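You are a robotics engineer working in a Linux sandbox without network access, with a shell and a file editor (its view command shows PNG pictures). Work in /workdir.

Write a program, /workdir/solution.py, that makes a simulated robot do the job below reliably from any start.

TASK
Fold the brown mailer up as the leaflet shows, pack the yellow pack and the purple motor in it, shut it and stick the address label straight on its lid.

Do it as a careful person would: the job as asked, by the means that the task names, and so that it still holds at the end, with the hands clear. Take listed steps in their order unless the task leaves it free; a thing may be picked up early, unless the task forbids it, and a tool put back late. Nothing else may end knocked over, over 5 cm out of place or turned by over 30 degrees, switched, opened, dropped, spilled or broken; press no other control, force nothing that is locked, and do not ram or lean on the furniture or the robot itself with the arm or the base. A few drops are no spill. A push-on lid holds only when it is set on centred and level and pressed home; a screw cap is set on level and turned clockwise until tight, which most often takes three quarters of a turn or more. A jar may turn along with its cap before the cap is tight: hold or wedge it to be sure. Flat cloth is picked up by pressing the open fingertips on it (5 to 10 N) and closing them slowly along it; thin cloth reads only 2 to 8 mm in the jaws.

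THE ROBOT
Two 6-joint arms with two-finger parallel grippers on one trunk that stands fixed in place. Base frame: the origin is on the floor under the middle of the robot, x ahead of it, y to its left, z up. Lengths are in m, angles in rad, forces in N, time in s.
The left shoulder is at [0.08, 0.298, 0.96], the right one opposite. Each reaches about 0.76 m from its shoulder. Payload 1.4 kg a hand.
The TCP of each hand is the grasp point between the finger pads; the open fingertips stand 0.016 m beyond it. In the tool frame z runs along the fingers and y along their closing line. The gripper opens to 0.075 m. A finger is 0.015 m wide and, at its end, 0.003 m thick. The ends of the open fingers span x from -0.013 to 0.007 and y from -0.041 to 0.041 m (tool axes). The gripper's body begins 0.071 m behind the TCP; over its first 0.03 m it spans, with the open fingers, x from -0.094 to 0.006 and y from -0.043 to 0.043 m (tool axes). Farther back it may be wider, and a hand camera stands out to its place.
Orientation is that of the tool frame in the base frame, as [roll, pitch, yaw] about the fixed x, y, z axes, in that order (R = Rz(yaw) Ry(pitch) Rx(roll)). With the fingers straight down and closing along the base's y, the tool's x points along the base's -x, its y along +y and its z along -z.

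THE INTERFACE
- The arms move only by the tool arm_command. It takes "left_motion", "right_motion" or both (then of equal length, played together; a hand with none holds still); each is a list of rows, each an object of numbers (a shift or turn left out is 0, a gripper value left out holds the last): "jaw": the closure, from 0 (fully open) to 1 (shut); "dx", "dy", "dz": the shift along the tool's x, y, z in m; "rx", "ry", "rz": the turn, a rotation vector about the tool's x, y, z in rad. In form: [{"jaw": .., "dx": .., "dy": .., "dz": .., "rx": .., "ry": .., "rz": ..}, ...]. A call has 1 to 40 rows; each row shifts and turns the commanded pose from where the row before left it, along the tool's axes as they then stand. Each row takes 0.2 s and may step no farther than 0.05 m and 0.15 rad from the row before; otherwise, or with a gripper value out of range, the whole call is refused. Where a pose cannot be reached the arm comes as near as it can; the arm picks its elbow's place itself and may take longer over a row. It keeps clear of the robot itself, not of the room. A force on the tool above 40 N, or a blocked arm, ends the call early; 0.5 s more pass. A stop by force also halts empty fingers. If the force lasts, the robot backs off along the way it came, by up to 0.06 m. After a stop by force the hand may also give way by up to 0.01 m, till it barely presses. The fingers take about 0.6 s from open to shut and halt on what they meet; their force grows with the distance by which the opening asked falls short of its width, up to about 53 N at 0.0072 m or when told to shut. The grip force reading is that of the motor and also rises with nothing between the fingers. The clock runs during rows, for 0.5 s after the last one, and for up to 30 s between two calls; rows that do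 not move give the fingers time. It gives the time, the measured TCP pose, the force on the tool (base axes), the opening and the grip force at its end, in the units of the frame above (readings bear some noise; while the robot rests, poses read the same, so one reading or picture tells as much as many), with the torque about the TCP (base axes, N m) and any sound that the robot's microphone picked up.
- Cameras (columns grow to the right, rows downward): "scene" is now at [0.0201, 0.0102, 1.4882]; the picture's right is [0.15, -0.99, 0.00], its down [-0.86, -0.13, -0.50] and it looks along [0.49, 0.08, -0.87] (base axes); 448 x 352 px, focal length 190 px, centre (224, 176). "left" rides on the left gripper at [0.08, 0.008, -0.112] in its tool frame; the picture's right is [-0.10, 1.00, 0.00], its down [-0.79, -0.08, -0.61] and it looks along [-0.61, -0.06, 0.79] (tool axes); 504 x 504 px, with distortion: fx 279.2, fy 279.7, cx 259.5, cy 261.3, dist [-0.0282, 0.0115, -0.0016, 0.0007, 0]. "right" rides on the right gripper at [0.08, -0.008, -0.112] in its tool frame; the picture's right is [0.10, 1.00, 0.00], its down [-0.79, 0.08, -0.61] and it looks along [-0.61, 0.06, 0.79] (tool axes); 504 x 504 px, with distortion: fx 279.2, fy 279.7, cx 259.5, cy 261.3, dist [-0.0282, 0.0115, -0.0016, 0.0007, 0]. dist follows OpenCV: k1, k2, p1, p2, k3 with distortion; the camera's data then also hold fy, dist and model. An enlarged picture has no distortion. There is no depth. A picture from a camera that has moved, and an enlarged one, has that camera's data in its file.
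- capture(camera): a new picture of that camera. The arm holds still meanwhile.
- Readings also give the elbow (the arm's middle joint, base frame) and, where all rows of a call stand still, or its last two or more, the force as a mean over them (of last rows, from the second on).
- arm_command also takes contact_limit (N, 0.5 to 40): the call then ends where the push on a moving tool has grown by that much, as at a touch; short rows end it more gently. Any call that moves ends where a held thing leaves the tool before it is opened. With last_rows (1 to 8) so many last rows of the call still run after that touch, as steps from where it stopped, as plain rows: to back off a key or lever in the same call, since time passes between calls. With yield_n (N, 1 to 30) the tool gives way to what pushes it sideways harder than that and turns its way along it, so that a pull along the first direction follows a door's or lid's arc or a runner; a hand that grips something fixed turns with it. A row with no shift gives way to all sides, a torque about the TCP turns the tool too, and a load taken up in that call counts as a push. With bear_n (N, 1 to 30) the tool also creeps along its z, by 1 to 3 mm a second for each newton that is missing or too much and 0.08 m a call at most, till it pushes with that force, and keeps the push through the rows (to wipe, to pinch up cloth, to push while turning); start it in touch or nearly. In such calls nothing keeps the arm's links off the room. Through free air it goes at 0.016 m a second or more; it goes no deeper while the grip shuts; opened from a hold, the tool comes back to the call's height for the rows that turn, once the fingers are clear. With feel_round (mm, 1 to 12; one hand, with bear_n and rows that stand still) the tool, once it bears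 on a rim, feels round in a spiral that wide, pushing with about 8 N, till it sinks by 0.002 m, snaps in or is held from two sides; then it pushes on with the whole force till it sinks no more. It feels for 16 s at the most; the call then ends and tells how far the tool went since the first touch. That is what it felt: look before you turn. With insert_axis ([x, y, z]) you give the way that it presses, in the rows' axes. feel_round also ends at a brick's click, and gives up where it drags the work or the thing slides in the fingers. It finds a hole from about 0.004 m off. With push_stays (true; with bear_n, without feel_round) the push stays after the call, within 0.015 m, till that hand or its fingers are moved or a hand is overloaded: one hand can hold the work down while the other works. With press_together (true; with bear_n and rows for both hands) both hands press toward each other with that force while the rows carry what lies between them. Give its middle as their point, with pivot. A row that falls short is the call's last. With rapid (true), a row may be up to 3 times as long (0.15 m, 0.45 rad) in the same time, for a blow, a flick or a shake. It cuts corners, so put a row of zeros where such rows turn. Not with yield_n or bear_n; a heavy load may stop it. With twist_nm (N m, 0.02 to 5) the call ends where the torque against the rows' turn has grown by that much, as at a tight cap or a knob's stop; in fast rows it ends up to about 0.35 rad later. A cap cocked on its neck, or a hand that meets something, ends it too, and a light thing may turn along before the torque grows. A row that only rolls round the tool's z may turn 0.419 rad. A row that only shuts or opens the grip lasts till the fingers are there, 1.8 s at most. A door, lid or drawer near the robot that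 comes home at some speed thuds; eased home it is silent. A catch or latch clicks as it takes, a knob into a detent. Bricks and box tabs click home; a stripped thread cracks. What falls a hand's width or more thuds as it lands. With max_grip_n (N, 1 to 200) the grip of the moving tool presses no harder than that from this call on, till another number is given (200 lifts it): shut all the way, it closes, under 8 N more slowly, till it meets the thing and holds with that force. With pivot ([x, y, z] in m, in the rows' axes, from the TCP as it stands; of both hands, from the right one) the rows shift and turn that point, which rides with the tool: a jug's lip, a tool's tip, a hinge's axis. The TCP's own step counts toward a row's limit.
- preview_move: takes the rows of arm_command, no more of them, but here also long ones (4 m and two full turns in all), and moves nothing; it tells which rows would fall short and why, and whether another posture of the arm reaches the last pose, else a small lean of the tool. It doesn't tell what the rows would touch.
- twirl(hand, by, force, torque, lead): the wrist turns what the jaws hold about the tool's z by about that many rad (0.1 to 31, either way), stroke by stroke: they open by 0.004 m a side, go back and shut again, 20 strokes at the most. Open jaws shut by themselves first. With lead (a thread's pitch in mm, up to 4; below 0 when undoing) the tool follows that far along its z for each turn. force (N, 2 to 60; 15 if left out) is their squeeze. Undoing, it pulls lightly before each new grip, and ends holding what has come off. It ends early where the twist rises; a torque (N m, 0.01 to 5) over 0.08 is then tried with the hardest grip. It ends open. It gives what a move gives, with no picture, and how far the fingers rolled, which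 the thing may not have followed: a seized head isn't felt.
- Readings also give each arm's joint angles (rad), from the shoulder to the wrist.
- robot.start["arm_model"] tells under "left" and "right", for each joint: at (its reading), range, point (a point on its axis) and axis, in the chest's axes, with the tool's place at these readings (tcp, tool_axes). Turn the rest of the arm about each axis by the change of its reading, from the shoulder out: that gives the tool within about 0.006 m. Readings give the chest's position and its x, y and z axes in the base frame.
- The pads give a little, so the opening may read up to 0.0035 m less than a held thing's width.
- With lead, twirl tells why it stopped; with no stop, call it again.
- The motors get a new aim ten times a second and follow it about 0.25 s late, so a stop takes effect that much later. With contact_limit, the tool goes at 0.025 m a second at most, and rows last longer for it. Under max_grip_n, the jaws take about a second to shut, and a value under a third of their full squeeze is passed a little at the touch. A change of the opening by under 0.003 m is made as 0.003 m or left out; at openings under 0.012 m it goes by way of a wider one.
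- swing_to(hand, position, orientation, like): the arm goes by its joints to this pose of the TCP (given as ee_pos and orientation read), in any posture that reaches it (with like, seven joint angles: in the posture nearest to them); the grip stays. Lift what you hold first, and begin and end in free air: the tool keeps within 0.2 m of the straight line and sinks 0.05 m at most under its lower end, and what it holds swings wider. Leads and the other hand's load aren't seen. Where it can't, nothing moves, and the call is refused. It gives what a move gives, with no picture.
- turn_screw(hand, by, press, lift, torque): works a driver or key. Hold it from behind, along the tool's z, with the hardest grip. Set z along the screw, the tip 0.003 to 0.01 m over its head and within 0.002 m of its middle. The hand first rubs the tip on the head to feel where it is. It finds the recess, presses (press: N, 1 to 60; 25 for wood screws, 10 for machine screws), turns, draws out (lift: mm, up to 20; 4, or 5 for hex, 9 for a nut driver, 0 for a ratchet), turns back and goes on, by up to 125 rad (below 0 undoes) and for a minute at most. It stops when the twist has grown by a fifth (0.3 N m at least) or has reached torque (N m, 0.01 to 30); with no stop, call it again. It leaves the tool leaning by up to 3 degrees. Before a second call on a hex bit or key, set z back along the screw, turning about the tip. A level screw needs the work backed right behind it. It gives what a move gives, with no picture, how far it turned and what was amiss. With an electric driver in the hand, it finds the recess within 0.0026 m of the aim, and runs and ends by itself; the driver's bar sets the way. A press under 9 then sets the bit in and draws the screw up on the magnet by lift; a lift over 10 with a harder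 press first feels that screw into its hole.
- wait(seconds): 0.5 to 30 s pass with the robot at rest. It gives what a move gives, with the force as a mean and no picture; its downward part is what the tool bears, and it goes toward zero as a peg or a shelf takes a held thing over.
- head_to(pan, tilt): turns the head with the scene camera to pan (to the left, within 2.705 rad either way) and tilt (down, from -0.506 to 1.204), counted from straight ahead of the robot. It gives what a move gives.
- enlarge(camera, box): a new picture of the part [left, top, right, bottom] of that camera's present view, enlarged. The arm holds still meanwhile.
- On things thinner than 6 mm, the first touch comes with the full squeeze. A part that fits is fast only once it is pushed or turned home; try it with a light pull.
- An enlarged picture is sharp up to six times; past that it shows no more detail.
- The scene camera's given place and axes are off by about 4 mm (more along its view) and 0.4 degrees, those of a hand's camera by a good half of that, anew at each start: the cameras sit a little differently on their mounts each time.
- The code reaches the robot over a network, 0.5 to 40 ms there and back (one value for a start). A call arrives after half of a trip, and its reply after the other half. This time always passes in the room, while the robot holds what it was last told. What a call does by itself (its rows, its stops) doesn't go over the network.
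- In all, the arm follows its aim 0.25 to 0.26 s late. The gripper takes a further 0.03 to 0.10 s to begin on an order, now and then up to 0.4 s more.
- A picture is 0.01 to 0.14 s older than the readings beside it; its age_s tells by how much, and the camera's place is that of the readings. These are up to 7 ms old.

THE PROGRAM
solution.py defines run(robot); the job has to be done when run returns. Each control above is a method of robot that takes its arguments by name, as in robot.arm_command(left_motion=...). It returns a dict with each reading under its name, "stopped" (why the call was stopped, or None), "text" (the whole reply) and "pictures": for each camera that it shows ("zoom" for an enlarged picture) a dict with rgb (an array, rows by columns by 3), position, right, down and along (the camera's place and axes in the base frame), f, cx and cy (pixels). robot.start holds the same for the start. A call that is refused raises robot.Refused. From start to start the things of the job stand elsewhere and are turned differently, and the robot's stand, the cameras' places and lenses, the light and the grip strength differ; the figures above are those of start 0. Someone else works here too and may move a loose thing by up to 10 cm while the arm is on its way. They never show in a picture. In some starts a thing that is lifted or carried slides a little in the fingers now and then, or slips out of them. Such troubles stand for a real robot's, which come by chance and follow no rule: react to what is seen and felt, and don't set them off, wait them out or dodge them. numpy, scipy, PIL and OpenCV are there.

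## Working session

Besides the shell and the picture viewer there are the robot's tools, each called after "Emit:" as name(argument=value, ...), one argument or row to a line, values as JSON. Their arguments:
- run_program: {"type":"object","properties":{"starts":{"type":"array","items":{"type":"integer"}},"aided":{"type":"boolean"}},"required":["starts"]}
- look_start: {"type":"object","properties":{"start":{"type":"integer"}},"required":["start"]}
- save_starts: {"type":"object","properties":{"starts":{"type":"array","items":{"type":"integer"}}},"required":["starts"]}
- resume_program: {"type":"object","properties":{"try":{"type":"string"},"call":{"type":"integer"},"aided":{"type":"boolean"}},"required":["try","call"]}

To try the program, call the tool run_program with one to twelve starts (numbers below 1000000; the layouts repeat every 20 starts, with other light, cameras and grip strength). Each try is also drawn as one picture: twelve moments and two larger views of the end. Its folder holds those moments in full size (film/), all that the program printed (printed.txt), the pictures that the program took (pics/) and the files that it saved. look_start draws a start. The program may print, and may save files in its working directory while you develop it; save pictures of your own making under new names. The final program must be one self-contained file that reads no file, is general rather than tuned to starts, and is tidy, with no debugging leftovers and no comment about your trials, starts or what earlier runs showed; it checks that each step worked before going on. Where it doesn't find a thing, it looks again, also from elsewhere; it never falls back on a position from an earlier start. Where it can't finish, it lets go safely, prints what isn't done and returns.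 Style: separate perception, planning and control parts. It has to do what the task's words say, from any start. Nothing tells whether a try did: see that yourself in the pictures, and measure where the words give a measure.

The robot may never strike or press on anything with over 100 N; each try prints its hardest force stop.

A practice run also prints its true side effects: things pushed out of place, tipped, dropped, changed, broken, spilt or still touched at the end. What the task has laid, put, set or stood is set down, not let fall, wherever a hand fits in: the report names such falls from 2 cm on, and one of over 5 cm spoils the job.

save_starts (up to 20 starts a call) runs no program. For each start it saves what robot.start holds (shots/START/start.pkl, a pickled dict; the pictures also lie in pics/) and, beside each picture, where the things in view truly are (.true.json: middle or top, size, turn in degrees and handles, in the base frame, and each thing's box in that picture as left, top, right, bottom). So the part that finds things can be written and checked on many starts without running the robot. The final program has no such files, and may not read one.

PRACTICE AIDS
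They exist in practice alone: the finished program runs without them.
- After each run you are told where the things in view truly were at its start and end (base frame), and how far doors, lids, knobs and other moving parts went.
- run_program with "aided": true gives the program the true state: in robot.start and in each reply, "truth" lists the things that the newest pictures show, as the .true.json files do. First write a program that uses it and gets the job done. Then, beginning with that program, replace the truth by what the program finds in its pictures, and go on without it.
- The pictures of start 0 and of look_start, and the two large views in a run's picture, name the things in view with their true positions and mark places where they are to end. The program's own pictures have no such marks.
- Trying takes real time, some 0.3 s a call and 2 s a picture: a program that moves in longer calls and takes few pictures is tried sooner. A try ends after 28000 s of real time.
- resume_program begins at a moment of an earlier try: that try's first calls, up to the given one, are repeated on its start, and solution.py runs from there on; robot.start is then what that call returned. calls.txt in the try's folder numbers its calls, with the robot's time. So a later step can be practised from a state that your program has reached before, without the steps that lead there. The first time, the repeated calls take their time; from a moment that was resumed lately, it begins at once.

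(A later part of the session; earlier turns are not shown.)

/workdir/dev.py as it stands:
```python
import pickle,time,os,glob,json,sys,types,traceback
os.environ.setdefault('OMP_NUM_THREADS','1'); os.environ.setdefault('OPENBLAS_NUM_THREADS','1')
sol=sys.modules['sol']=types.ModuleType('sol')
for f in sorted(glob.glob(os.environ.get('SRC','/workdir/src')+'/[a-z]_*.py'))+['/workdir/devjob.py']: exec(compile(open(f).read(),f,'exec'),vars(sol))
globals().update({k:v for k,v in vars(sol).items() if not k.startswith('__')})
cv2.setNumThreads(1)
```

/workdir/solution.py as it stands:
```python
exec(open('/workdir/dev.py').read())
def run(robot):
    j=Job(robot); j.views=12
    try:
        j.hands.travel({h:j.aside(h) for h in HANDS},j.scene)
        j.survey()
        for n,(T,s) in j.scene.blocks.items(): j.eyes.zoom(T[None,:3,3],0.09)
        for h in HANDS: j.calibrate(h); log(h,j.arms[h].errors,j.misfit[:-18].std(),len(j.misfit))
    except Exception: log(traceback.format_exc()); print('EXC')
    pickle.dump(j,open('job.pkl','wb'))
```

```bash
cd /workdir && sed -n 1,330p src/i_steps.py
```

```text
# ======================================================================================
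# The job, step by step
# ======================================================================================
class Steps:
    def plan(self, what, script_of, ranges_of, dislike=None, hands=HANDS):
        """The script for a piece of work, with the working hand and the values that leave the most room."""
        found = {hand: choose(self.arms, lambda **values: script_of(hand, **values), ranges_of(hand), dislike, self.attempt)
                 for hand in hands}
        hand = min(found, key=lambda hand: found[hand][2])
        values, self.room, self.cost = found[hand]
        self.best = hand, values
        if self.room < -0.002:
            raise Trouble("no room to " + what)
        return script_of(hand, **values)

    def perform(self, script):
        self.hands.travel(script.stages[0].ways, self.scene)
        legs = []
        stages = [stage for stage in script.stages[1:] if stage.step]
        for stage in stages:
            if stage.free:
                self.hands.travel({hand: w for hand, w in stage.ways.items() if w is not self.hands.way[hand]}, stage.scene, stage.load)
                continue
            legs.append((stage.ways, stage.step))
            if stage.pause is not None or stage.settle or stage is stages[-1]:
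                self.hands.follow(legs, **({"max_grip_n": stage.grip} if stage.grip else {}))
                legs, self.scene = [], stage.scene
                if stage.settle:
                    self.hands.settle(script.hand)
                if stage.pause:
                    self.hands.wait(stage.pause)
                self.note(script.stages.index(stage))
                if stage.check:
                    stage.check()

    def home_bearing(self, hand):
        """The direction from the mailer to an arm's foot, in the mailer's frame."""
        u, v, _ = apply(inv(self.scene.box), self.arms[hand].base)
        return np.degrees(np.arctan2(v, u))

    def stance(self, hand, prefix="", tilt=(0, 48)):
        """Ranges of heading, tilt and roll that suit an arm."""
        home = self.home_bearing(hand)
        return {prefix + "heading": (home + 50, home + 310), prefix + "tilt": tilt, prefix + "roll": (home - 125, home + 125)}

    def pin(self, hand, tilt=(-35, 48)):
        """Ranges of heading and tilt for the hand that holds the card down while this one works."""
        home = self.home_bearing(other_than(hand))
        return {"hold_heading": (home + 55, home + 305), "hold_tilt": tilt}

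    def resting(self, hand):
        y = np.clip(self.scene.box[1, 3] + self.arms[hand].side * 0.33, -0.48, 0.52)
        return Way(pose([0.3, y, self.scene.floor + 0.19], DOWN), 0.02)

    def clear_view(self):
        away = [hand for hand in HANDS if np.linalg.norm(self.hands.pose(hand)[:3, 3] - self.resting(hand).T[:3, 3]) > 0.04]
        if away:
            self.hands.travel({hand: self.resting(hand) for hand in away}, self.scene)

    def caught(self, hand, direction):
        """A check that a finger has not run on in the direction in which it pushes."""
        def check():
            if self.hands.miss(hand) @ direction > 0.014:
                raise Trouble("the edge slipped off the finger")
        return check

    def arrived(self, hand, within, otherwise):
        def check():
            if np.linalg.norm(self.hands.miss(hand)) > within:
                raise Trouble(otherwise)
        return check

    def gripped(self, hand, what):
        def check():
            if self.hands.opening(hand) < 0.0012:
                raise Trouble(f"the jaws missed the {what}")
        return check

    # ---- front and back wall ---------------------------------------------------------
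    def raise_front(self, scooped=36, top=82):
        """Pins the back wall, scoops the front edge up and takes it in the jaws; then bends the back crease and the
        front one far enough for a finger to get under the walls."""
        scene = self.scene.laid_flat()
        box, forward, start = scene.box, scene.box[:3, 1], max(scene.angles["back"], 0)
        tipped = lambda angle, **angles: scene.but(box @ turn_about(BACK_CREASE, -X * rad(angle)), back=angle, **angles)
        low, rest = 10, 38

        def script_of(hand, scoop_u, scoop_flip, u, flip, slant, skew, hold_u, hold_v, hold_heading, hold_tilt):
            def scoop(angle, load=1.0):
                return scooping(box, BACK_CREASE + vec(scoop_u, 0, 0), -Y, 0.168, angle, aim(90, 6, 90 + 90 * np.sign(scoop_flip)),
                                0.024, load * 5.5, load * min(angle / 8, 1.4))

            def bending(tip, angle, force=(0, 0, 0)):
                then = tipped(tip, front=angle)
                return pinching(then.panel("front"), place, 90 + skew, flip).pushing(then.box[:3, :3] @ force), None, then

            place = vec(u, -0.094, 0)
            grip = pinching(tipped(low).box @ turn_about(place, vec(-rad(slant), 0, 0)), place, 90 + skew, flip, 0.05)
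            hold = straddling(box, hold_u, hold_v + 0.032 * abs(cos(hold_heading)), hold_heading, hold_tilt)
            before = scoop(0, 0).moved(-0.009 * forward)
            s = Script(hand, tipped(start), ["front", "front_earL", "front_earR"])
            s.via(before.moved(0.025 * Z), hold.moved(0.025 * Z))
            s.via(before.moved(0.002 * Z), hold.moved(0.003 * Z), step=0.012)
            s.via(before.pushing(-3 * Z), hold.pushing(-16 * Z), pause=0)
            s.via(scoop(0, 0).pushing(forward - 5 * Z), step=0.004)
            s.via(scoop(0).pushing(5.5 * forward - 6 * Z), hold.pushing(-16 * Z - 2 * forward), pause=0)
            s.add(scoop(0))
            for angle in (1, 4, 10, 20):
                s.via(scoop(angle), step=0.009)
            s.add(scoop(scooped), None, tipped(scooped), step=0.009, pause=0, check=self.caught(hand, forward))
            s.via(scoop(22, 0.5), hold.pushing(-16 * Z), step=0.03)
            s.via(scoop(low, 0.1), None, tipped(low), step=0.03)
            s.via(scoop(low, 0).moved(-0.008 * forward))
            s.add(grip.backed(0.03), step=0.03)
            s.add(grip, pause=0)
            s.via(bending(14, 42)[0].opened(0.018), step=0.01)
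            s.add(*bending(14, 42), pause=0.5)
            s.via(*bending(35, 28, 2.4 * Z), step=0.03)
            s.via(*bending(55, 20, 2.4 * Z), step=0.03)
            s.add(*bending(top, 16, 2.4 * Z), step=0.03, pause=6)
            s.via(*bending(55, 22), step=0.03)
            s.via(None, hold)
            s.via(None, hold.backed(0.04), step=0.03)
            s.add(None, hold.moved(0.1 * Z + 0.12 * self.arms[other_than(hand)].side * Y), step=0.035, pause=0)
            s.via(*bending(40, 35), step=0.03)
            s.via(*bending(20, 50), step=0.03)
            for angle in (70, 92):
                then = scene.but(back=rest, front=angle)
                s.add(pinching(then.panel("front"), place, 90 + skew, flip).pushing(-3 * Z), None, then, step=0.03)
            s.stages[-1].pause = 2
            done = pinching(scene.but(front=70).panel("front"), place, 90 + skew, flip)
            s.via(done)
            s.via(done.opened(0.05))
            s.via(done.opened(0.05).backed(0.05), None, scene.but(back=rest, front=48), step=0.03)
            return s

        self.perform(self.plan("raise the front wall", script_of, lambda hand: dict(
            scoop_u=(-0.07, 0.07), scoop_flip=(-1, 1), u=(-0.062, 0.062), flip=(-1, 1), slant=(25, 48), skew=(-45, 45),
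            hold_u=(-0.06, 0.06), hold_v=(0.078, 0.108), **self.pin(hand)),
            lambda scoop_u, u, hold_u, skew, **_: 0.05 * abs(scoop_u - hold_u) + 0.01 * (abs(u) < 0.028)
            + 0.01 * (abs(scoop_u) < 0.022) + 3e-5 * abs(skew)))

    def press_flat(self, script, work, hold, force):
        """Stages that set the holding fingers on the card, which may stand tipped, and press it down."""
        ends = apply(hold.T, [(0, y * hold.opening / 2, TIP[2]) for y in (-1, 1)])
        rise = apply(self.scene.box @ inv(script.scene.box), ends) - ends
        rise = np.where(rise[..., 0, 2:] > rise[..., 1, 2:], rise[..., 0, :], rise[..., 1, :])
        script.add(work, hold.moved(rise + 0.03 * Z), self.scene)
        script.via(None, hold.moved(rise + 0.004 * Z), step=0.015)
        script.via(None, hold.moved(0.002 * Z), step=0.012)
        script.via(None, hold.pushing(-force * Z), self.scene.laid_flat(), pause=0)

    def sweep(self, script, name, at, angles, away, dwell, or_else=lambda angle: ()):
        """Stages in which shut fingers bend a crease through these angles, hold it there and let it spring back."""
        scene, start, top = script.scene, angles[0], angles[-1]
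        end = SET_SHARE * top
        script.add(at(start))
        for k, angle in enumerate(angles[1:], 1):
            script.add(at(angle, np.clip((angle - start) / 30, 0, 1)), None, scene.but(**{name: angle}),
                       pause=dwell if angle == top else None)
            for angles_then in or_else(angle):
                script.or_else(**angles_then)
        for angle in np.linspace(top, end - 8, 5)[1:]:
            script.via(at(angle), step=0.03)
        script.add(at(end - 8).backed(away), None, scene.but(**{name: end}), step=0.03)

    def crease_front(self, top=144):
        """Bends the front wall right over, so that it springs back to upright."""
        scene = self.scene.laid_flat()
        angles = np.linspace(scene.angles["front"] - 4, top, 7)

        def script_of(hand, u, heading, tilt, roll, follow, hold_u, hold_v, hold_heading, hold_tilt):
            def at(angle, load=0.0):
                R = scene.box[:3, :3] @ rot(-X * rad(follow * (angle - top))[..., None]) @ aim(heading, tilt, roll)
                return sweeping(scene.but(front=angle).panel("front"), FRONT_AND_EARS, -side * u, -0.103, R,
                                load * np.interp(angle, [125, top], [3.8, 11]))
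            side, s = self.arms[hand].side, Script(hand, scene, ["front"])
            hold = straddling(scene.box, side * hold_u, hold_v - 0.022 * abs(cos(hold_heading)), hold_heading, hold_tilt, 0.04)
            self.press_flat(s, at(angles[0]).backed(0.04), hold, 20)
            self.sweep(s, "front", at, angles, 0.04, 12)
            s.via(None, hold)
            s.via(None, hold.moved(0.05 * Z))
            return s

        self.perform(self.plan("fold the front wall", script_of, lambda hand: dict(
            u=(0.022, 0.065), follow=(0, 0.4), hold_u=(-0.02, 0.07), hold_v=(0.03, 0.043), **self.stance(hand, tilt=(10, 55)),
            **self.pin(hand)),
            lambda u, hold_u, heading, tilt, **_: 0.15 * (u + hold_u) + 3e-4 * np.maximum(30 - tilt * sin(heading), 0)))

    def crease_back(self, top=147):
        """Bends the back wall right over, by the lid and at last by its own rim, so that it springs back to upright."""
        scene = self.scene.laid_flat()
        angles = np.r_[np.linspace(scene.angles["back"] - 4, 95, 4), 110, 122, 133]

        def script_of(hand, first_u, last_u, first_v, last_v, follow, heading, tilt, roll, hold_u, hold_heading, hold_tilt, **last):
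            def at(angle, load=0.0, slid=0.0):
                stance = between((heading, tilt, roll), last.values(), slid)
                R = scene.box[:3, :3] @ rot(X * rad((1 - slid) * follow * (angle - top))[..., None]) @ aim(*stance)
                u, v = between((first_u, first_v), (last_u, last_v), np.interp(angle, [angles[0], 100], [0, 1]))
                v = v + slid * (0.106 - v)
                return sweeping(scene.but(back=angle).panel("lid"), LID_AND_WINGS, -side * u, v, R, load * 0.24 / (v - 0.0515))
            side, s = self.arms[hand].side, Script(hand, scene, ["lid", "back", "wingL", "wingR"])
            hold = straddling(scene.box, side * hold_u, 0, hold_heading, hold_tilt, 0.072)
            self.press_flat(s, at(angles[0]).backed(0.07), hold, 22)
            s.add(at(angles[0]))
            for angle in angles[1:]:
                s.add(at(angle, np.clip((angle - angles[0]) / 30, 0, 1)), None, scene.but(back=angle))
            for slid in (0.5, 1):
                w = at(131, 0.9, slid)
                s.add(w.pushing(w.force - 0.45 * np.linalg.norm(w.force, axis=-1)[..., None] * s.scene.panel("back")[:3, 1]))
            s.add(at(top, 0, 1).pushing(scene.box[:3, :3] @ [0, -4.5, -13.5]), None, scene.but(back=top), pause=14)
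            s.via(at(133, 1, 1), step=0.03)
            s.via(at(133, 1, 0.5), step=0.03)
            for angle in np.linspace(133, 72, 5):
                s.via(at(angle, 0.5 * (angle > 100)), step=0.03)
            s.add(at(72).backed(0.07), None, scene.but(back=80), step=0.03)
            s.via(None, hold)
            s.via(None, hold.moved(0.05 * Z))
            return s

        self.perform(self.plan("fold the back wall", script_of, lambda hand: dict(
            first_u=(0.05, 0.095), last_u=(0, 0.062), first_v=(0.165, 0.19), last_v=(0.16, 0.2), follow=(0, 0.5), hold_u=(0.14, 0.195),
            **self.stance(hand, tilt=(30, 70)), **self.pin(hand, (-48, 48)), **self.stance(hand, "last_", (0, 50))),
            lambda first_u, last_u, last_v, hold_u, heading, roll, last_heading, last_roll, **_:
            0.15 * first_u + 0.02 * (last_u + hold_u) / (last_v - 0.05) + 2e-5 * (abs(heading - last_heading) + abs(roll - last_roll))))

    # ---- ears and side walls ---------------------------------------------------------
    def hold_front(self, script, work, hold_u, hold_skew, hold_flip, upright=88):
        """Stages that take the front wall in the jaws, set it upright and press it on the board; gives the last ones."""
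        scene = script.scene
        place = vec(self.arms[script.hand].side * hold_u, -0.094, 0)
        grip, hold = (pinching(scene.but(front=angle).panel("front"), place, 90 + hold_skew, hold_flip)
                      for angle in (scene.angles["front"], upright))
        script.touched = {**script.touched, other_than(script.hand): ["front"]}
        script.add(work, grip.opened(0.03).backed(0.045))
        script.add(None, grip.opened(0.03), pause=0)
        script.via(None, grip, pause=0.5, check=self.gripped(other_than(script.hand), "front wall"))
        script.via(None, hold.pushing(-12 * Z), scene.but(front=upright), pause=0)
        return hold, grip, grip.opened(0.03), grip.opened(0.03).backed(0.05)

    HOLD_FRONT = dict(hold_u=(0.028, 0.055), hold_skew=(-50, 50), hold_flip=(-1, 1))

    def fold_ear(self, wall, tag, top=156):
        """Pushes an ear in until it nearly lies on its wall, so that it springs back to square."""
        scene, name = self.scene.laid_flat(), wall + "_ear" + tag
        side, end = 1 if tag == "R" else -1, 1 if wall == "back" else -1
        angles = np.linspace(scene.angles[name] - 10, top, 8)
        leant = scene.angles["back"]
        parts = [part * (side, end) for part in (rectangle(0.105, 0.127, 0.0545, 0.08 if wall == "back" else 0.099),
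                                                 rectangle(0.06, 0.095, 0.0515, 0.1165), rectangle(0.08, 0.127, 0.092, 0.105))]

        def script_of(hand, v, heading, tilt, roll, last_heading, last_tilt, last_roll, turn_at, **hold):
            def at(angle, load=0.0):
                stance = between((heading, tilt, roll), (last_heading, last_tilt, last_roll), np.clip(0.5 + (angle - turn_at) / 130, 0, 1))
                then = scene.but(front=88, back=np.interp(angle, [80, 130], [leant + 6, 66]), **{name: angle})
                return sweeping(then.panel(name), OUTLINES[name], side * 0.115, end * v, scene.box[:3, :3] @ aim(*stance), load * 2.3,
                                parts[:2 + (wall == "back")])
            s = Script(hand, scene, [name])
            release = self.hold_front(s, at(angles[0]).backed(0.06), **hold)
            self.sweep(s, name, at, angles, 0.07, 2, lambda angle: [{"back": leant + 12 if angle < 110 else 60}][:wall == "back"])
            for w in release:
                s.via(None, w)
            return s

        self.perform(self.plan("fold the " + name, script_of, lambda hand: dict(
            **self.HOLD_FRONT, **self.stance(hand, tilt=(0, 58)), **self.stance(hand, "last_"), turn_at=(50, 100), v=(0.064, 0.074)),
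            lambda v, heading, roll, last_heading, last_roll, tilt, last_tilt, **_:
            0.05 * v + 1e-5 * (abs(heading - last_heading) + abs(roll - last_roll) + tilt + last_tilt), [HANDS[side > 0]]))

    def set_back_wall(self, goal):
        """The back crease has some friction: a push on a wing, from behind or from the front, sets the wall's lean."""
        scene = self.scene.laid_flat()
        face = np.sign(goal - scene.angles["back"])
        start = scene.angles["back"] - 9 * face

        def script_of(hand, u, heading, tilt, roll, **hold):
            def at(angle, push=0.0):
                frame = scene.but(back=angle).panel(wing) @ np.diag([face, 1, face, 1])
                return sweeping(frame, OUTLINES[wing] * (face, 1), face * side * u, 0.172, scene.box[:3, :3] @ aim(heading, tilt, roll), push)
            side = -self.arms[hand].side
            wing = "wing" + "LR"[int(side > 0)]
            s = Script(hand, scene, [wing])
            release = self.hold_front(s, at(start).backed(0.05), **hold)
            s.add(at(start))
            s.add(at(goal, 0.5), None, s.scene.but(back=goal), step=0.008, pause=1)
            s.add(at(goal - 13 * face), step=0.006)
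            s.add(at(goal - 13 * face).backed(0.05))
            for w in release:
                s.via(None, w)
            return s

        self.perform(self.plan("set the back wall's lean", script_of, lambda hand: dict(
            **self.HOLD_FRONT, u=(0.1, 0.115), **self.stance(hand, tilt=(20, 70))), lambda u, **_: 0.1 * u))

    def roll_side(self, tag):
        """Tips the mailer to get a finger under a side flap, stands the flap against the ears and rolls it over them:
        one finger bends the inner wall down while the other backs the outer wall, until the tab clicks home."""
        scene, side = self.scene.laid_flat(), 1 if tag == "R" else -1
        box, inward = scene.box, -side * scene.box[:3, 0]
        names = [part + tag for part in ("outer", "top", "inner")]
        rest, kink = scene.angles[names[0]], scene.angles[names[1]] + scene.angles[names[2]]
        first = max(rest, 24)
        flat = rest + kink / 2 < first
        tipping = box @ pose(0.016 * Z) @ turn_about(-side * 0.083 * X, -side * Y * rad(8)) @ inv(box)

        def script_of(hand, v, lean, first_lean, first_across, across, **hold):
            def bent(outer, over):
                return s.scene.but(box, **dict(zip(names, (outer, min(0.7 * over, 90), max(0.3 * over, over - 90)))))

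            def pushed(outer, over, load=1.0):
                tilt, leant = between((first_across, first_lean), (across, lean), np.interp(outer + over - kink, [62, 102], [0, 1]))
                shut = sweeping(bent(outer, over).panel(names[2]), OUTLINES[names[2]], side * 0.199, v,
                                box[:3, :3] @ leaning(-side * tilt, leant), load * np.interp(over, [kink, kink + 50], [1.2, 2.8]))
                return with_one_finger(shut, np.interp(outer + over - kink, [36, 67], [0.012, 0.07]), inward)

            def straddled(over, gap, tilt, lever):
                tip = apply(panel_pose(names[2], bent(90, over).angles), vec(side * (0.155 + lever), 0, -CARD / 2))
                opening = (0.0845 + gap - side * tip[0]) / cos(tilt)
                R = leaning(-side * tilt, lean)
                return way(box, vec(tip[0], v, tip[2]), R, opening, pad(R, opening, side * X), -(2 + sin(over)) * Z)

            s = Script(hand, scene, names + ["front_ear" + tag, "back_ear" + tag])
            under = pushed(first - 0.1 * kink, kink - 5 - 0.1 * kink, 0)
            outside = under.moved(-0.04 * inward)
            release = self.hold_front(s, outside.moved(0.02 * Z), **hold)
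            held = release[0]
            if flat:
                s.via(None, held)
```

```bash
cd /workdir && sed -n 331,620p src/i_steps.py
```

```text
                s.add(outside, Way(tipping @ held.T), s.scene.but(tipping @ box))
                s.add(under)
                s.add(pushed(first, kink + 10), held.pushing(-2 * Z), bent(first, kink + 10), step=0.008, pause=0)
            else:
                s.add(under)
            s.via(None, held.pushing(-12 * Z), pause=0)
            for outer in np.linspace(first, 91, 5)[1:]:
                s.add(pushed(outer, kink + 12), None, bent(outer, kink + 12))
            for over in (45, 70, 88):
                if over > kink + 12:
                    s.add(pushed(90, over), None, bent(90, over), step=0.012)
            for over, gap, tilt, lever in ((112, 0.004, 18, 0.036), (130, 0.004, 10, 0.041), (150, 0.003, 3, 0.046)):
                s.add(straddled(over, gap, tilt, lever), None, bent(90, over), step=0.008)
            s.stages[-1].pause, s.stages[-1].check = 0, self.arrived(hand, 0.02, "the fingers did not get round the side wall")
            s.via(straddled(160, 0.002, 0, 0.049), pause=0)
            s.via(straddled(168, 0.001, -2, 0.052), pause=0)
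            home = straddled(180, 0.001, -3, 0.05)
            s.via(home.opened(0.014), pause=0)
            s.add(home.opened(0.009), None, bent(90, 180), step=0.004, pause=0, check=lambda: self.stroke_home(hand, tag, home, inward))
            clear = home.opened(0.03).moved(0.01 * inward)
            s.via(clear, pause=0)
            s.add(clear.backed(0.095), pause=0)
            for w in release:
                s.via(None, w, pause=0)
            return s

        self.perform(self.plan("roll the side wall", script_of, lambda hand: dict(
            v=(-0.025, 0.005), lean=(0, 45), first_lean=(0, 35), first_across=(45, 58), across=(25, 40), **self.HOLD_FRONT),
            lambda v, lean, **_: 0.1 * abs(v) + 1e-4 * lean, [HANDS[side > 0]]))

    def stroke_home(self, hand, tag, home, inward):
        """The inner finger pushes the inner wall out over its slot and strokes it down, until the tab clicks."""
        self.hands.sounds.clear()
        top, low = home.opened(0.018), home.opened(0.018).moved(-0.006 * Z)
        for push in (6, 8, 10):
            self.hands.go(hand, top, top.pushing(-push * inward), low.pushing(-push * (inward + 0.6 * Z)), step=0.003)
            self.note("stroke")
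            self.hands.go(hand, low.pushing(-4 * (inward + Z)))
            self.note("eased")
            if "click" in self.hands.sounds:
                self.clicked.add(tag)
                return
            self.hands.go(hand, low.moved(0.002 * inward), top.moved(0.002 * inward))

    def seat_side(self, tag):
        """Presses on the top of a rolled side wall, which sends its tab right home."""
        scene, side = self.scene.laid_flat(), 1 if tag == "R" else -1

        def script_of(hand, v, tilt, flip):
            R = aim(90, tilt, 90 + 90 * np.sign(flip))
            on = way(scene.box, vec(side * 0.079, v, 0.068), R)
            s = Script(hand, scene, [part + tag for part in ("outer", "top", "inner", "front_ear", "back_ear")])
            s.add(on.moved(0.03 * Z), self.resting(other_than(hand)))
            s.add(on.moved(0.003 * Z), step=0.012, pause=0)
            s.via(on.pushing(-15 * Z), pause=0.5)
            s.via(on)
            s.via(on.moved(0.04 * Z))
            return s

        self.perform(self.plan("seat the side wall", script_of, lambda hand: dict(v=(-0.02, 0.0), tilt=(0, 25), flip=(-1, 1)),
                               lambda v, tilt, **_: 0.1 * abs(v) + 1e-4 * tilt, [HANDS[side > 0]]))

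    def latched(self, tag):
        return sum(self.scene.angles[part + tag] for part in ("outer", "top", "inner")) > 255

    # ---- moving the mailer -----------------------------------------------------------
    def carry(self, goal):
        """Takes the mailer by its front wall to a pose on the board."""
        scene = self.scene
        path = lambda share, lift: scene.but(shifted(blend(scene.box, goal, share), lift * Z))
        lift = next((lift for lift in (0.025, 0.06) if min(path(share, lift - 0.02).gap() for share in np.linspace(0, 1, 9)) > 0.012), 0.115)
        droop = 0 if self.latched("L") or self.latched("R") else 10

        def script_of(hand, u, skew, flip):
            def holding(then, front):
                return pinching(then.but(front=front).panel("front"), vec(u, -0.094, 0), 90 + skew, flip)
            front = scene.angles["front"]
            grip, end = holding(scene, front), holding(path(1, 0), front)
            s = Script(hand, scene, ["front"])
            s.add(grip.opened(0.03).backed(0.045), self.resting(other_than(hand)))
            s.add(grip.opened(0.03), pause=0)
            s.via(grip, pause=0.5)
            for share in np.linspace(0, 1, 4):
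                s.add(holding(path(share, lift), front - droop), None, path(share, lift), step=0.025)
            s.add(end, None, path(1, 0), pause=0)
            s.via(end.opened(0.03))
            s.add(end.opened(0.03).backed(0.05))
            return s

        self.perform(self.plan("move the mailer", script_of, lambda hand: dict(u=(-0.06, 0.06), skew=(-50, 50), flip=(-1, 1)),
                               lambda u, skew, **_: 0.01 * (abs(u) < 0.028) + 0.02 * abs(u) + 2e-5 * abs(skew)))

    # ---- the goods -------------------------------------------------------------------
    def move_item(self, name, goal, turns, inside):
        """Takes the pack or the motor and sets it down at a pose, turned by an angle out of a range."""
        scene, item = self.scene, ITEMS[name]
        start, rest = scene.blocks[name][0], scene.placed(name, None)

        def script_of(hand, quarter, tilt, lean, turn, about):
            every = 2 if inside else item["every"]
            quarter = np.floor(quarter / every) * every
            width = np.max(item["widths"][np.int32(quarter) % 2])

            def holding(frame, lean, spare):
                R = rot(vec(0, 0, quarter * np.pi / 2)) @ rot(vec(0, rad(tilt), 0)) @ rot(vec(rad(lean), 0, 0)) @ aim(0, 0, 0)
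                w = way(frame, item["grip"], R, min(width + spare, FULL_OPENING), TIP - 0.005 * Z)
                spared = np.vstack([block_points(*block, 0.008) for block in rest.blocks.values()])
                w.room = np.minimum(0.012 + hand_room(apply(inv(w.T) @ frame, item["spared"]), width, False).min(-1),
                                    0.004 + hand_room(apply(inv(w.T), spared), w.opening, False).min(-1))
                return w

            end = goal @ pose(R=rot(vec(0, 0, rad(turn + item["alike"] * (about > 0)))))
            grip, held, put = holding(start, lean, 0.028), holding(start, 0 * lean, 0), holding(end, 0 * lean, 0.006)
            s = Script(hand, rest)
            s.add(grip.backed(0.05), self.resting(other_than(hand)))
            s.add(grip, step=0.012, settle=True)
            s.via(grip.opened(0), pause=0.5, grip=item["squeeze"], check=self.gripped(hand, name))
            s.add(held.opened(0).moved(0.02 * Z), step=0.008, pause=0)
            s.via(put.opened(0).moved((0.085 if inside else 0.02) * Z), free=True, load=(inv(held.T) @ start, SIZES[name]))
            s.via(put.opened(0).moved(0.007 * Z), step=0.012, settle=True)
            s.via(put.opened(0).pushing(-1.5 * Z), step=0.004, pause=0)
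            s.add(put, pause=0)
            if inside and name == "pack":
                tips, u, v = apply(put.T, TIP), scene.box[:3, 0], scene.box[:3, 1]
                put = Way(turn_about(tips, -v * rad(15)) @ put.T, width + 0.01).moved(0.022 * u + 0.002 * Z)
                s.add(put, step=0.006)
            s.add(put.moved(0.08 * Z), step=0.015, pause=0, grip=200)
            s.via(scene=scene.placed(name, goal @ pose(0.018 * (inside and name == "pack") * -Y)))
            return s

        self.perform(self.plan("move the " + name, script_of, lambda hand: dict(
            quarter=(0, 3.99), tilt=(-58, 58), lean=(-22, 22), turn=turns, about=(-1, 1)),
            lambda lean, tilt, turn, **_: 5e-4 * abs(lean) + 3e-5 * abs(tilt) + 3e-5 * abs(turn), ["left"]))

    def pack(self, name):
        u, v, yaw = ITEMS[name]["seat"]
        self.move_item(name, self.scene.box @ pose([u, v, (CARD + SIZES[name][2]) / 2], rot(Z * rad(yaw))), ITEMS[name]["turns"], True)

    # ---- the lid ---------------------------------------------------------------------
    def fold_tuck(self, top=92):
        """Takes the tuck flap in the jaws and turns it over about its crease, bearing down on the upright lid."""
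        scene = self.scene
        start = scene.angles["tuck"]

        def script_of(hand, u, slant, flip, reach):
            def at(angle, load=0.0):
                then = scene.but(tuck=angle)
                w = pinching(then.panel("tuck"), vec(side * u, 0.216 + reach, 0), -90 - side * slant, flip)
                hinge = apply(inv(w.T) @ then.panel("tuck"), np.array([0, 0.21, 0]))
                return Way(w.T, 0, hinge, -load * then.panel("lid")[:3, 1]), None, then
            side, s = -self.arms[hand].side, Script(hand, scene, ["tuck"])
            grip = at(start)[0].opened(0.03)
            s.add(grip.backed(0.04), self.resting(other_than(hand)))
            s.add(grip, pause=0)
            s.via(grip.opened(0), pause=0.5, check=self.gripped(hand, "tuck flap"))
            for angle in np.linspace(start, top, 6):
                s.add(*at(angle, 4))
            s.stages[-1].pause = 8
            s.via(*at(SET_SHARE * top, 1))
            done = at(SET_SHARE * top)[0].opened(0.03)
            s.via(done)
            s.add(done.backed(0.05))
            return s

        self.perform(self.plan("fold the tuck flap", script_of, lambda hand: dict(
            u=(0, 0.04), slant=(0, 60), flip=(-1, 1), reach=(0.025, 0.038))))

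    def fold_wing(self, tag, top=166):
        """Pushes a wing over until it lies on the lid, so that it springs back to a little past square."""
        scene, name, side = self.scene, "wing" + tag, 1 if tag == "R" else -1
        angles = np.linspace(scene.angles[name] - 10, top, 8)
        parts = [part * (side, 1) for part in (rectangle(0.102, 0.128, 0.145, 0.185), rectangle(0.05, 0.092, 0.1165, 0.216))]

        def script_of(hand, v, heading, tilt, roll, last_heading, last_tilt, last_roll, turn_at, **hold):
            def at(angle, load=0.0):
                stance = between((heading, tilt, roll), (last_heading, last_tilt, last_roll), np.clip(0.5 + (angle - turn_at) / 130, 0, 1))
                then = scene.but(lid=scene.angles["lid"] + 8 * load * cos(angle), **{name: angle})
                return sweeping(then.panel(name), OUTLINES[name], side * 0.112, v, scene.box[:3, :3] @ aim(*stance), load * 3, parts)
            s = Script(hand, scene, [name])
            release = self.hold_front(s, at(angles[0]).backed(0.06), **hold, upright=scene.angles["front"])
            self.sweep(s, name, at, angles, 0.07, 8)
            for w in release:
                s.via(None, w)
            return s

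        self.perform(self.plan("fold the " + name, script_of, lambda hand: dict(
            **self.HOLD_FRONT, **self.stance(hand, tilt=(0, 70)), **self.stance(hand, "last_", (0, 75)), turn_at=(50, 110), v=(0.162, 0.172)),
            lambda v, heading, roll, last_heading, last_roll, tilt, last_tilt, **_:
            0.1 * (v - 0.16) + 1e-5 * (abs(heading - last_heading) + abs(roll - last_roll) + tilt + last_tilt), [HANDS[side > 0]]))

    def shut_lid(self, bent=116):
        """Sets the open jaws astride the tuck's crease: one finger keeps the tuck bent while the other brings the lid
        down, until the tuck is inside the front wall."""
        scene = self.scene
        start, rest = scene.angles["lid"], scene.angles["tuck"]

        def script_of(hand, u, across, flip, first_lean):
            def tool(lean, opening, direction):
                R = rot(vec(rad(first_lean + lean), 0, 0)) @ aim(0, across, 90 + 90 * np.sign(flip))
                return R, opening, pad(R, opening, direction) + vec(TIP_HALF_WIDTH * np.clip(-7 * R[..., 2, 0], -1, 1), 0, 0)

            def astride(lid, tuck, load=1.0, lever=0.038):
                turn, then = 0.8 * np.clip(lid - 22, 0, 35), scene.but(lid=lid, tuck=tuck)
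                under, tip = panel_pose("lid", then.angles), apply(panel_pose("tuck", then.angles), vec(0, 0.216 + lever, -CARD / 2))
                reach = (apply(inv(under), tip)[2] + CARD / 2) / cos(lid - np.mean(first_lean) - turn)
                force = load * vec(0, min(4.2 * sin(lid), 2.2), -max(4.2 * cos(lid), 3.2))
                return way(scene.box, tip + vec(u, 0, 0), *tool(turn, reach if tuck > 95 else 0.055, Y), force), None, then

            def pressing(lid, turn, opening, force):
                then = scene.but(lid=lid, tuck=100)
                under = panel_pose("lid", then.angles)
                return way(scene.box, apply(under, vec(u, 0.18, -CARD / 2)), *tool(turn, opening, -Y), -force * Z), None, then

            s = Script(hand, scene, ["tuck", "lid", "wingL", "wingR", "front"])
            s.add(astride(start, rest - 10, 0, 0.043)[0].moved(0.03 * Z), self.resting(other_than(hand)))
            s.add(*astride(start, rest, 0, 0.043), step=0.01)
            s.add(*astride(start + 6, 92, 0.8, 0.04), step=0.01)
            for lid in (22, 34, 45, 56, 66):
                s.add(*astride(lid, bent), step=0.008)
            s.add(*pressing(74, 20, 0.044, 5), step=0.004)
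            s.add(*pressing(82, 14, 0.05, 5), step=0.004)
            s.add(*pressing(90, 8, 0.056, 6), step=0.004)
            s.add(*pressing(90, 8, 0.056, 12), pause=5)
            s.via(pressing(90, 8, 0.056, 0)[0], pause=0)
            s.via(pressing(90, 0, FULL_OPENING, 0)[0].moved(0.1 * Z), None, scene.but(lid=90, tuck=90))
            return s

        self.perform(self.plan("shut the lid", script_of, lambda hand: dict(
            u=(-0.025, 0.025), across=(-35, 35), flip=(-1, 1), first_lean=(-8, 5)),
            lambda u, across, first_lean, **_: 0.1 * abs(u) + 2e-4 * abs(across) + 2e-4 * abs(first_lean + 4)))

    # ---- the label -------------------------------------------------------------------
    def stick_label(self):
        """Takes the label by the end that stands out of the feeder, peels it off and lays it on the lid, far end first."""
        scene, label, hinge = self.scene, self.label, np.array([0, -0.012, 0])
        goal = scene.box @ LABEL_SEAT

        def script_of(hand, u, slant, skew, flip, last_slant, hold_heading, hold_tilt):
            def holding(frame, slant, lift=0.0, ahead=0.0):
                frame = frame @ pose([0, ahead, lift]) @ turn_about(hinge, vec(-rad(slant), 0, 0))
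                return pinching(frame, place, 90 + skew, flip)
            place = vec(u, -0.031, 0)
            grip = pinching(label @ turn_about(place, vec(-rad(slant), 0, 0)), place, 90 + skew, flip, 0.03)
            hold = straddling(goal @ pose(-CARD / 2 * Z), 0, 0.02, hold_heading, hold_tilt, 0.02)
            s = Script(hand, scene, ["feeder", "lid"], ["lid"])
            s.add(grip.backed(0.04), self.resting(other_than(hand)))
            s.add(grip, step=0.01, settle=True)
            s.via(grip.opened(0.016))
            s.via(holding(label, slant), step=0.005, pause=0.5)
            s.add(holding(label, slant, 0.03, 0.004), step=0.005)
            s.add(holding(label, slant, 0.085, 0.02), step=0.008, pause=0)
            s.add(holding(goal, last_slant, 0.08), step=0.02)
            s.via(holding(goal, last_slant, 0.055 * sin(np.mean(last_slant)) + 0.008, 0.006), step=0.01, settle=True)
            laid = holding(goal, last_slant)
            s.add(laid, step=0.005, pause=0)
            s.add(None, hold.moved(0.04 * Z), free=True)
            s.add(None, hold.moved(0.002 * Z), step=0.01, pause=0)
            s.add(None, hold.pushing(-8 * Z), pause=0)
            below = Way(laid.T, 0.014, pad(laid.T[..., :3, :3], 0.014, Z))
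            below = below.moved(apply(laid.T, TIP) - laid.T[..., :3, 3] - turned(laid.T[..., :3, :3], below.point))
            s.via(below, pause=0)
            s.add(below.moved(-0.03 * goal[:3, 1]), step=0.004, pause=0)
            s.add(below.moved(-0.03 * goal[:3, 1]).backed(0.03), hold)
            s.via(None, hold.moved(0.05 * Z))
            return s

        self.perform(self.plan("stick the label on", script_of, lambda hand: dict(
            u=(-0.015, 0.015), slant=(15, 55), skew=(-60, 60), flip=(-1, 1), last_slant=(20, 50), **self.pin(hand, (0, 48))),
            lambda u, slant, skew, last_slant, **_: 0.1 * abs(u) + 2e-4 * (slant + last_slant) + 1e-4 * abs(skew), ["right"]))

    def smooth_label(self):
        """Presses the label on, row by row from its far end, and with it the lid home."""
        scene, label = self.scene, self.label

        def script_of(hand, tilt, flip):
            s = Script(hand, scene, ["lid"])
            for v in np.linspace(0.03, -0.032, 5):
                R = aim(90, tilt, 90 * np.sign(flip))
                on = way(label, vec(0, v, tip_reach(R, Z)), R, 0.036)
                s.add(on.moved((0.025 if s.stages else 0.04) * Z), self.resting(other_than(hand)))
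                s.via(on.moved(0.002 * Z), step=0.01, pause=0)
                s.via(on.pushing(-12 * Z), pause=0.5)
                s.via(on)
                s.via(on.moved(0.025 * Z))
            return s

        self.perform(self.plan("press the label on", script_of, lambda hand: dict(tilt=(-10, 35), flip=(-1, 1)),
                               lambda tilt, **_: 1e-4 * abs(tilt)))
```

```bash
cd /workdir && ls && ls runs | tail -30 && ls runs/068_start3 runs/072_start0 && cat dry.py && cat /tmp/f.py; cat vt.py zm.py; nproc; free -g
```

```text
allplan.py
cal3.pkl
cal9.pkl
dev.py
devjob.py
dry.py
exp.py
kin.py
last.sh
mont.py
o3.py
o4.py
o5.py
o6.py
o7.py
old
pics
runs
shots
sol_main.py
solution.py
src
src_v1
start0
t2.py
t3.py
t4.py
t5.py
t6.py
top.py
v
vis0.py
vt.py
zm.py
055_start3
056_start3
057_start3
058_start3
059_start3
059_start9
060_start3
061_start3
062_start3
063_start3
064_start3
065_start3
066_start3
067_start3
068_start3
069_start3
070_start3
071_start3
072_start0
072_start10
072_start12
072_start14
072_start16
072_start17
072_start19
072_start2
072_start4
072_start5
072_start6
072_start9
runs/068_start3:
calls.txt
film
film.png
mark_3_415.30.pkl
mark_3_516.60.pkl
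pics
printed.txt
solution.py
z_149.pkl
z_156.pkl
z_164.pkl
z_194.pkl
z_201.pkl
z_209.pkl

runs/072_start0:
calls.txt
film
film.png
job.pkl
log.txt
p_002.pkl
p_003.pkl
p_004.pkl
p_005.pkl
p_006.pkl
p_007.pkl
p_010.pkl
p_013.pkl
p_016.pkl
p_019.pkl
p_022.pkl
p_025.pkl
p_028.pkl
p_031.pkl
p_034.pkl
p_037.pkl
p_040.pkl
p_043.pkl
p_045.pkl
p_048.pkl
p_051.pkl
p_054.pkl
p_057.pkl
p_060.pkl
p_063.pkl
p_066.pkl
p_069.pkl
p_072.pkl
p_075.pkl
p_078.pkl
p_081.pkl
pics
printed.txt
solution.py
"""kinematic dry run of solution.py: python3 dry.py START [run_dir call_mark_file]"""
import sys,os
exec(open('/workdir/dev.py').read())
class Mock:
    class Refused(Exception): pass
    def __init__(s,n,mark=None):
        s.start=pickle.load(open(f'/workdir/shots/{n}/start.pkl','rb')); s.A={h:Arm(s.start,h) for h in HANDS}
        if mark: m=pickle.load(open(mark,'rb')); s.start=dict(m[5],pictures=s.start['pictures']); s.T=dict(m[0])
        else: s.T={h:pose(s.start[h+'_ee_pos'],Rotation.from_euler('xyz',s.start[h+'_orientation']).as_matrix()) for h in HANDS}
        s.r={k:v for k,v in s.start.items() if k not in('truth','pictures')}; s.r.update(text='',stopped=None)
    def arm_command(s,left_motion=None,right_motion=None,**o):
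        ms={h:m for h,m in (('left',left_motion),('right',right_motion)) if m}; s.r=dict(s.r)
        n=len(next(iter(ms.values()))); assert 1<=n<=40 and all(len(m)==n for m in ms.values())
        for k in range(n):
            for h,m in ms.items():
                x=np.array([m[k].get(c,0) for c in ('dx','dy','dz','rx','ry','rz')],float); s.T[h]=s.T[h]@twist(x)
                if 'jaw' in m[k]: s.r[h+'_opening']=0.075*(1-m[k]['jaw'])
            L={h:Limb(s.A[h],s.A[h].solve(s.T[h])[None],s.r[h+'_opening']) for h in HANDS}
            g=min(L['left'].room_to_limb(L['right'])[0],*[l.room_to_trunk()[0] for l in L.values()])
            if g<0: print('GUARD? %.0f mm at t=%.1f'%(g*1000,s.r['t']))
        for h in ms:
            s.r[h+'_ee_pos']=s.T[h][:3,3].tolist(); s.r[h+'_orientation']=Rotation.from_matrix(s.T[h][:3,:3]).as_euler('xyz').tolist(); s.r[h+'_joint angles']=np.insert(s.A[h].solve(s.T[h]),2,0).tolist()
        s.r['t']+=0.2*n+0.5; return s.r
    def preview_move(s,**k): return dict(text="")
    def wait(s,seconds): return s.r
    def enlarge(s,**k): return dict(s.r,pictures={'zoom':s.start['pictures']['scene']})
    def capture(s,camera): return dict(s.r,pictures={camera:s.start['pictures'][camera]})
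import runpy
m=Mock(int(sys.argv[1]),os.path.abspath(sys.argv[2]) if len(sys.argv)>2 else None); os.environ.update({'MARK':os.path.abspath(sys.argv[2])} if len(sys.argv)>2 else {}); os.makedirs('/tmp/dry',exist_ok=True); os.chdir('/tmp/dry'); os.environ['DRY']='1'
runpy.run_path('/workdir/solution.py')['run'](m); print('dry ok t=%.0f'%m.r['t'])
exec(open('/workdir/dev.py').read())
np.set_printoptions(precision=1)
for d in sorted(glob.glob('runs/072_*'),key=lambda d:int(d.split('start')[1])):
    n=int(d.split('start')[1]); j=pickle.load(open(d+'/job.pkl','rb')); S=start_scene(n); W=S.box@inv(j.scene.box)
    print(n,(j.scene.box-S.box)[:3,3]*1e3,'%.1f'%deg(yaw_of(W)),deg(rotvec(j.eyes.mount[:3,:3])),{k:(np.round(((W@T)-S.blocks[k][0])[:2,3]*1e3).tolist(),round(deg(yaw_of(W@T@inv(S.blocks[k][0]))))) for k,(T,s) in j.scene.blocks.items()},np.ptp(j.scene.board,axis=0)[:2]*1e3)
    for l in open(d+'/log.txt'):
        if l.startswith(HANDS): h=l.split()[0]; x=j.arms[h].errors; print('   ',h[0],deg(x[:6]),x[6:9]*1e3,deg(x[9:12]),x[12:15]*1e3,deg(x[15:]),'%.2f'%float(l.split()[-2]),(int(l.split()[-1])-18)//6)
        elif 'TEXT' in l or 'route' in l: print(l[:150].rstrip())
exec(open('/workdir/dev.py').read())
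from zm import tile
def draw(view,box,angles,k=2,res=None):
    o=Outline(view,box[None],np.array([[angles.get(n,0) for n in FOLDS]],float)).trace(); im=cv2.resize(np.uint8(view.rgb[...,::-1]),None,fx=k,fy=k,interpolation=cv2.INTER_CUBIC)
    for i in np.flatnonzero(o.shown[0]):
        p=(o.middle[0,i]+abs(o.face[0,i])*o.out[0,i]+.5)*k-.5; cv2.circle(im,tuple(np.int32(p*16).tolist()),16,(255,0,255) if EDGE_CUT[i] else (255,255,0),-1,cv2.LINE_AA,4)
    return im
def zp(a):
    r,k=a.split('/'); return pickle.load(open(glob.glob(f'/workdir/runs/{r}*/z_{k}.pkl')[0],'rb'))
import sys,pickle,cv2,numpy as np
def tile(ims,cols,out='v/a.png'):
    ims=list(ims)
    while len(ims)%cols: ims.append(np.zeros_like(ims[0]))
    cv2.imwrite(out,np.vstack([np.hstack(ims[i:i+cols]) for i in range(0,len(ims),cols)]))
if __name__=='__main__':
    ims=[]
    for a in sys.argv[1:]:
        r,k=a.split('/'); import glob
        p=pickle.load(open(glob.glob(f'runs/{r}*/z_{k}.pkl')[0],'rb'))[0]; im=p['rgb'][...,::-1].copy(); cv2.putText(im,a,(4,14),0,.5,(0,0,255)); ims.append(im)
    tile(ims,3)
2
               total        used        free      shared  buff/cache   available
Mem:               3           0           3           0           0           3
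Swap:              0           0           0
```

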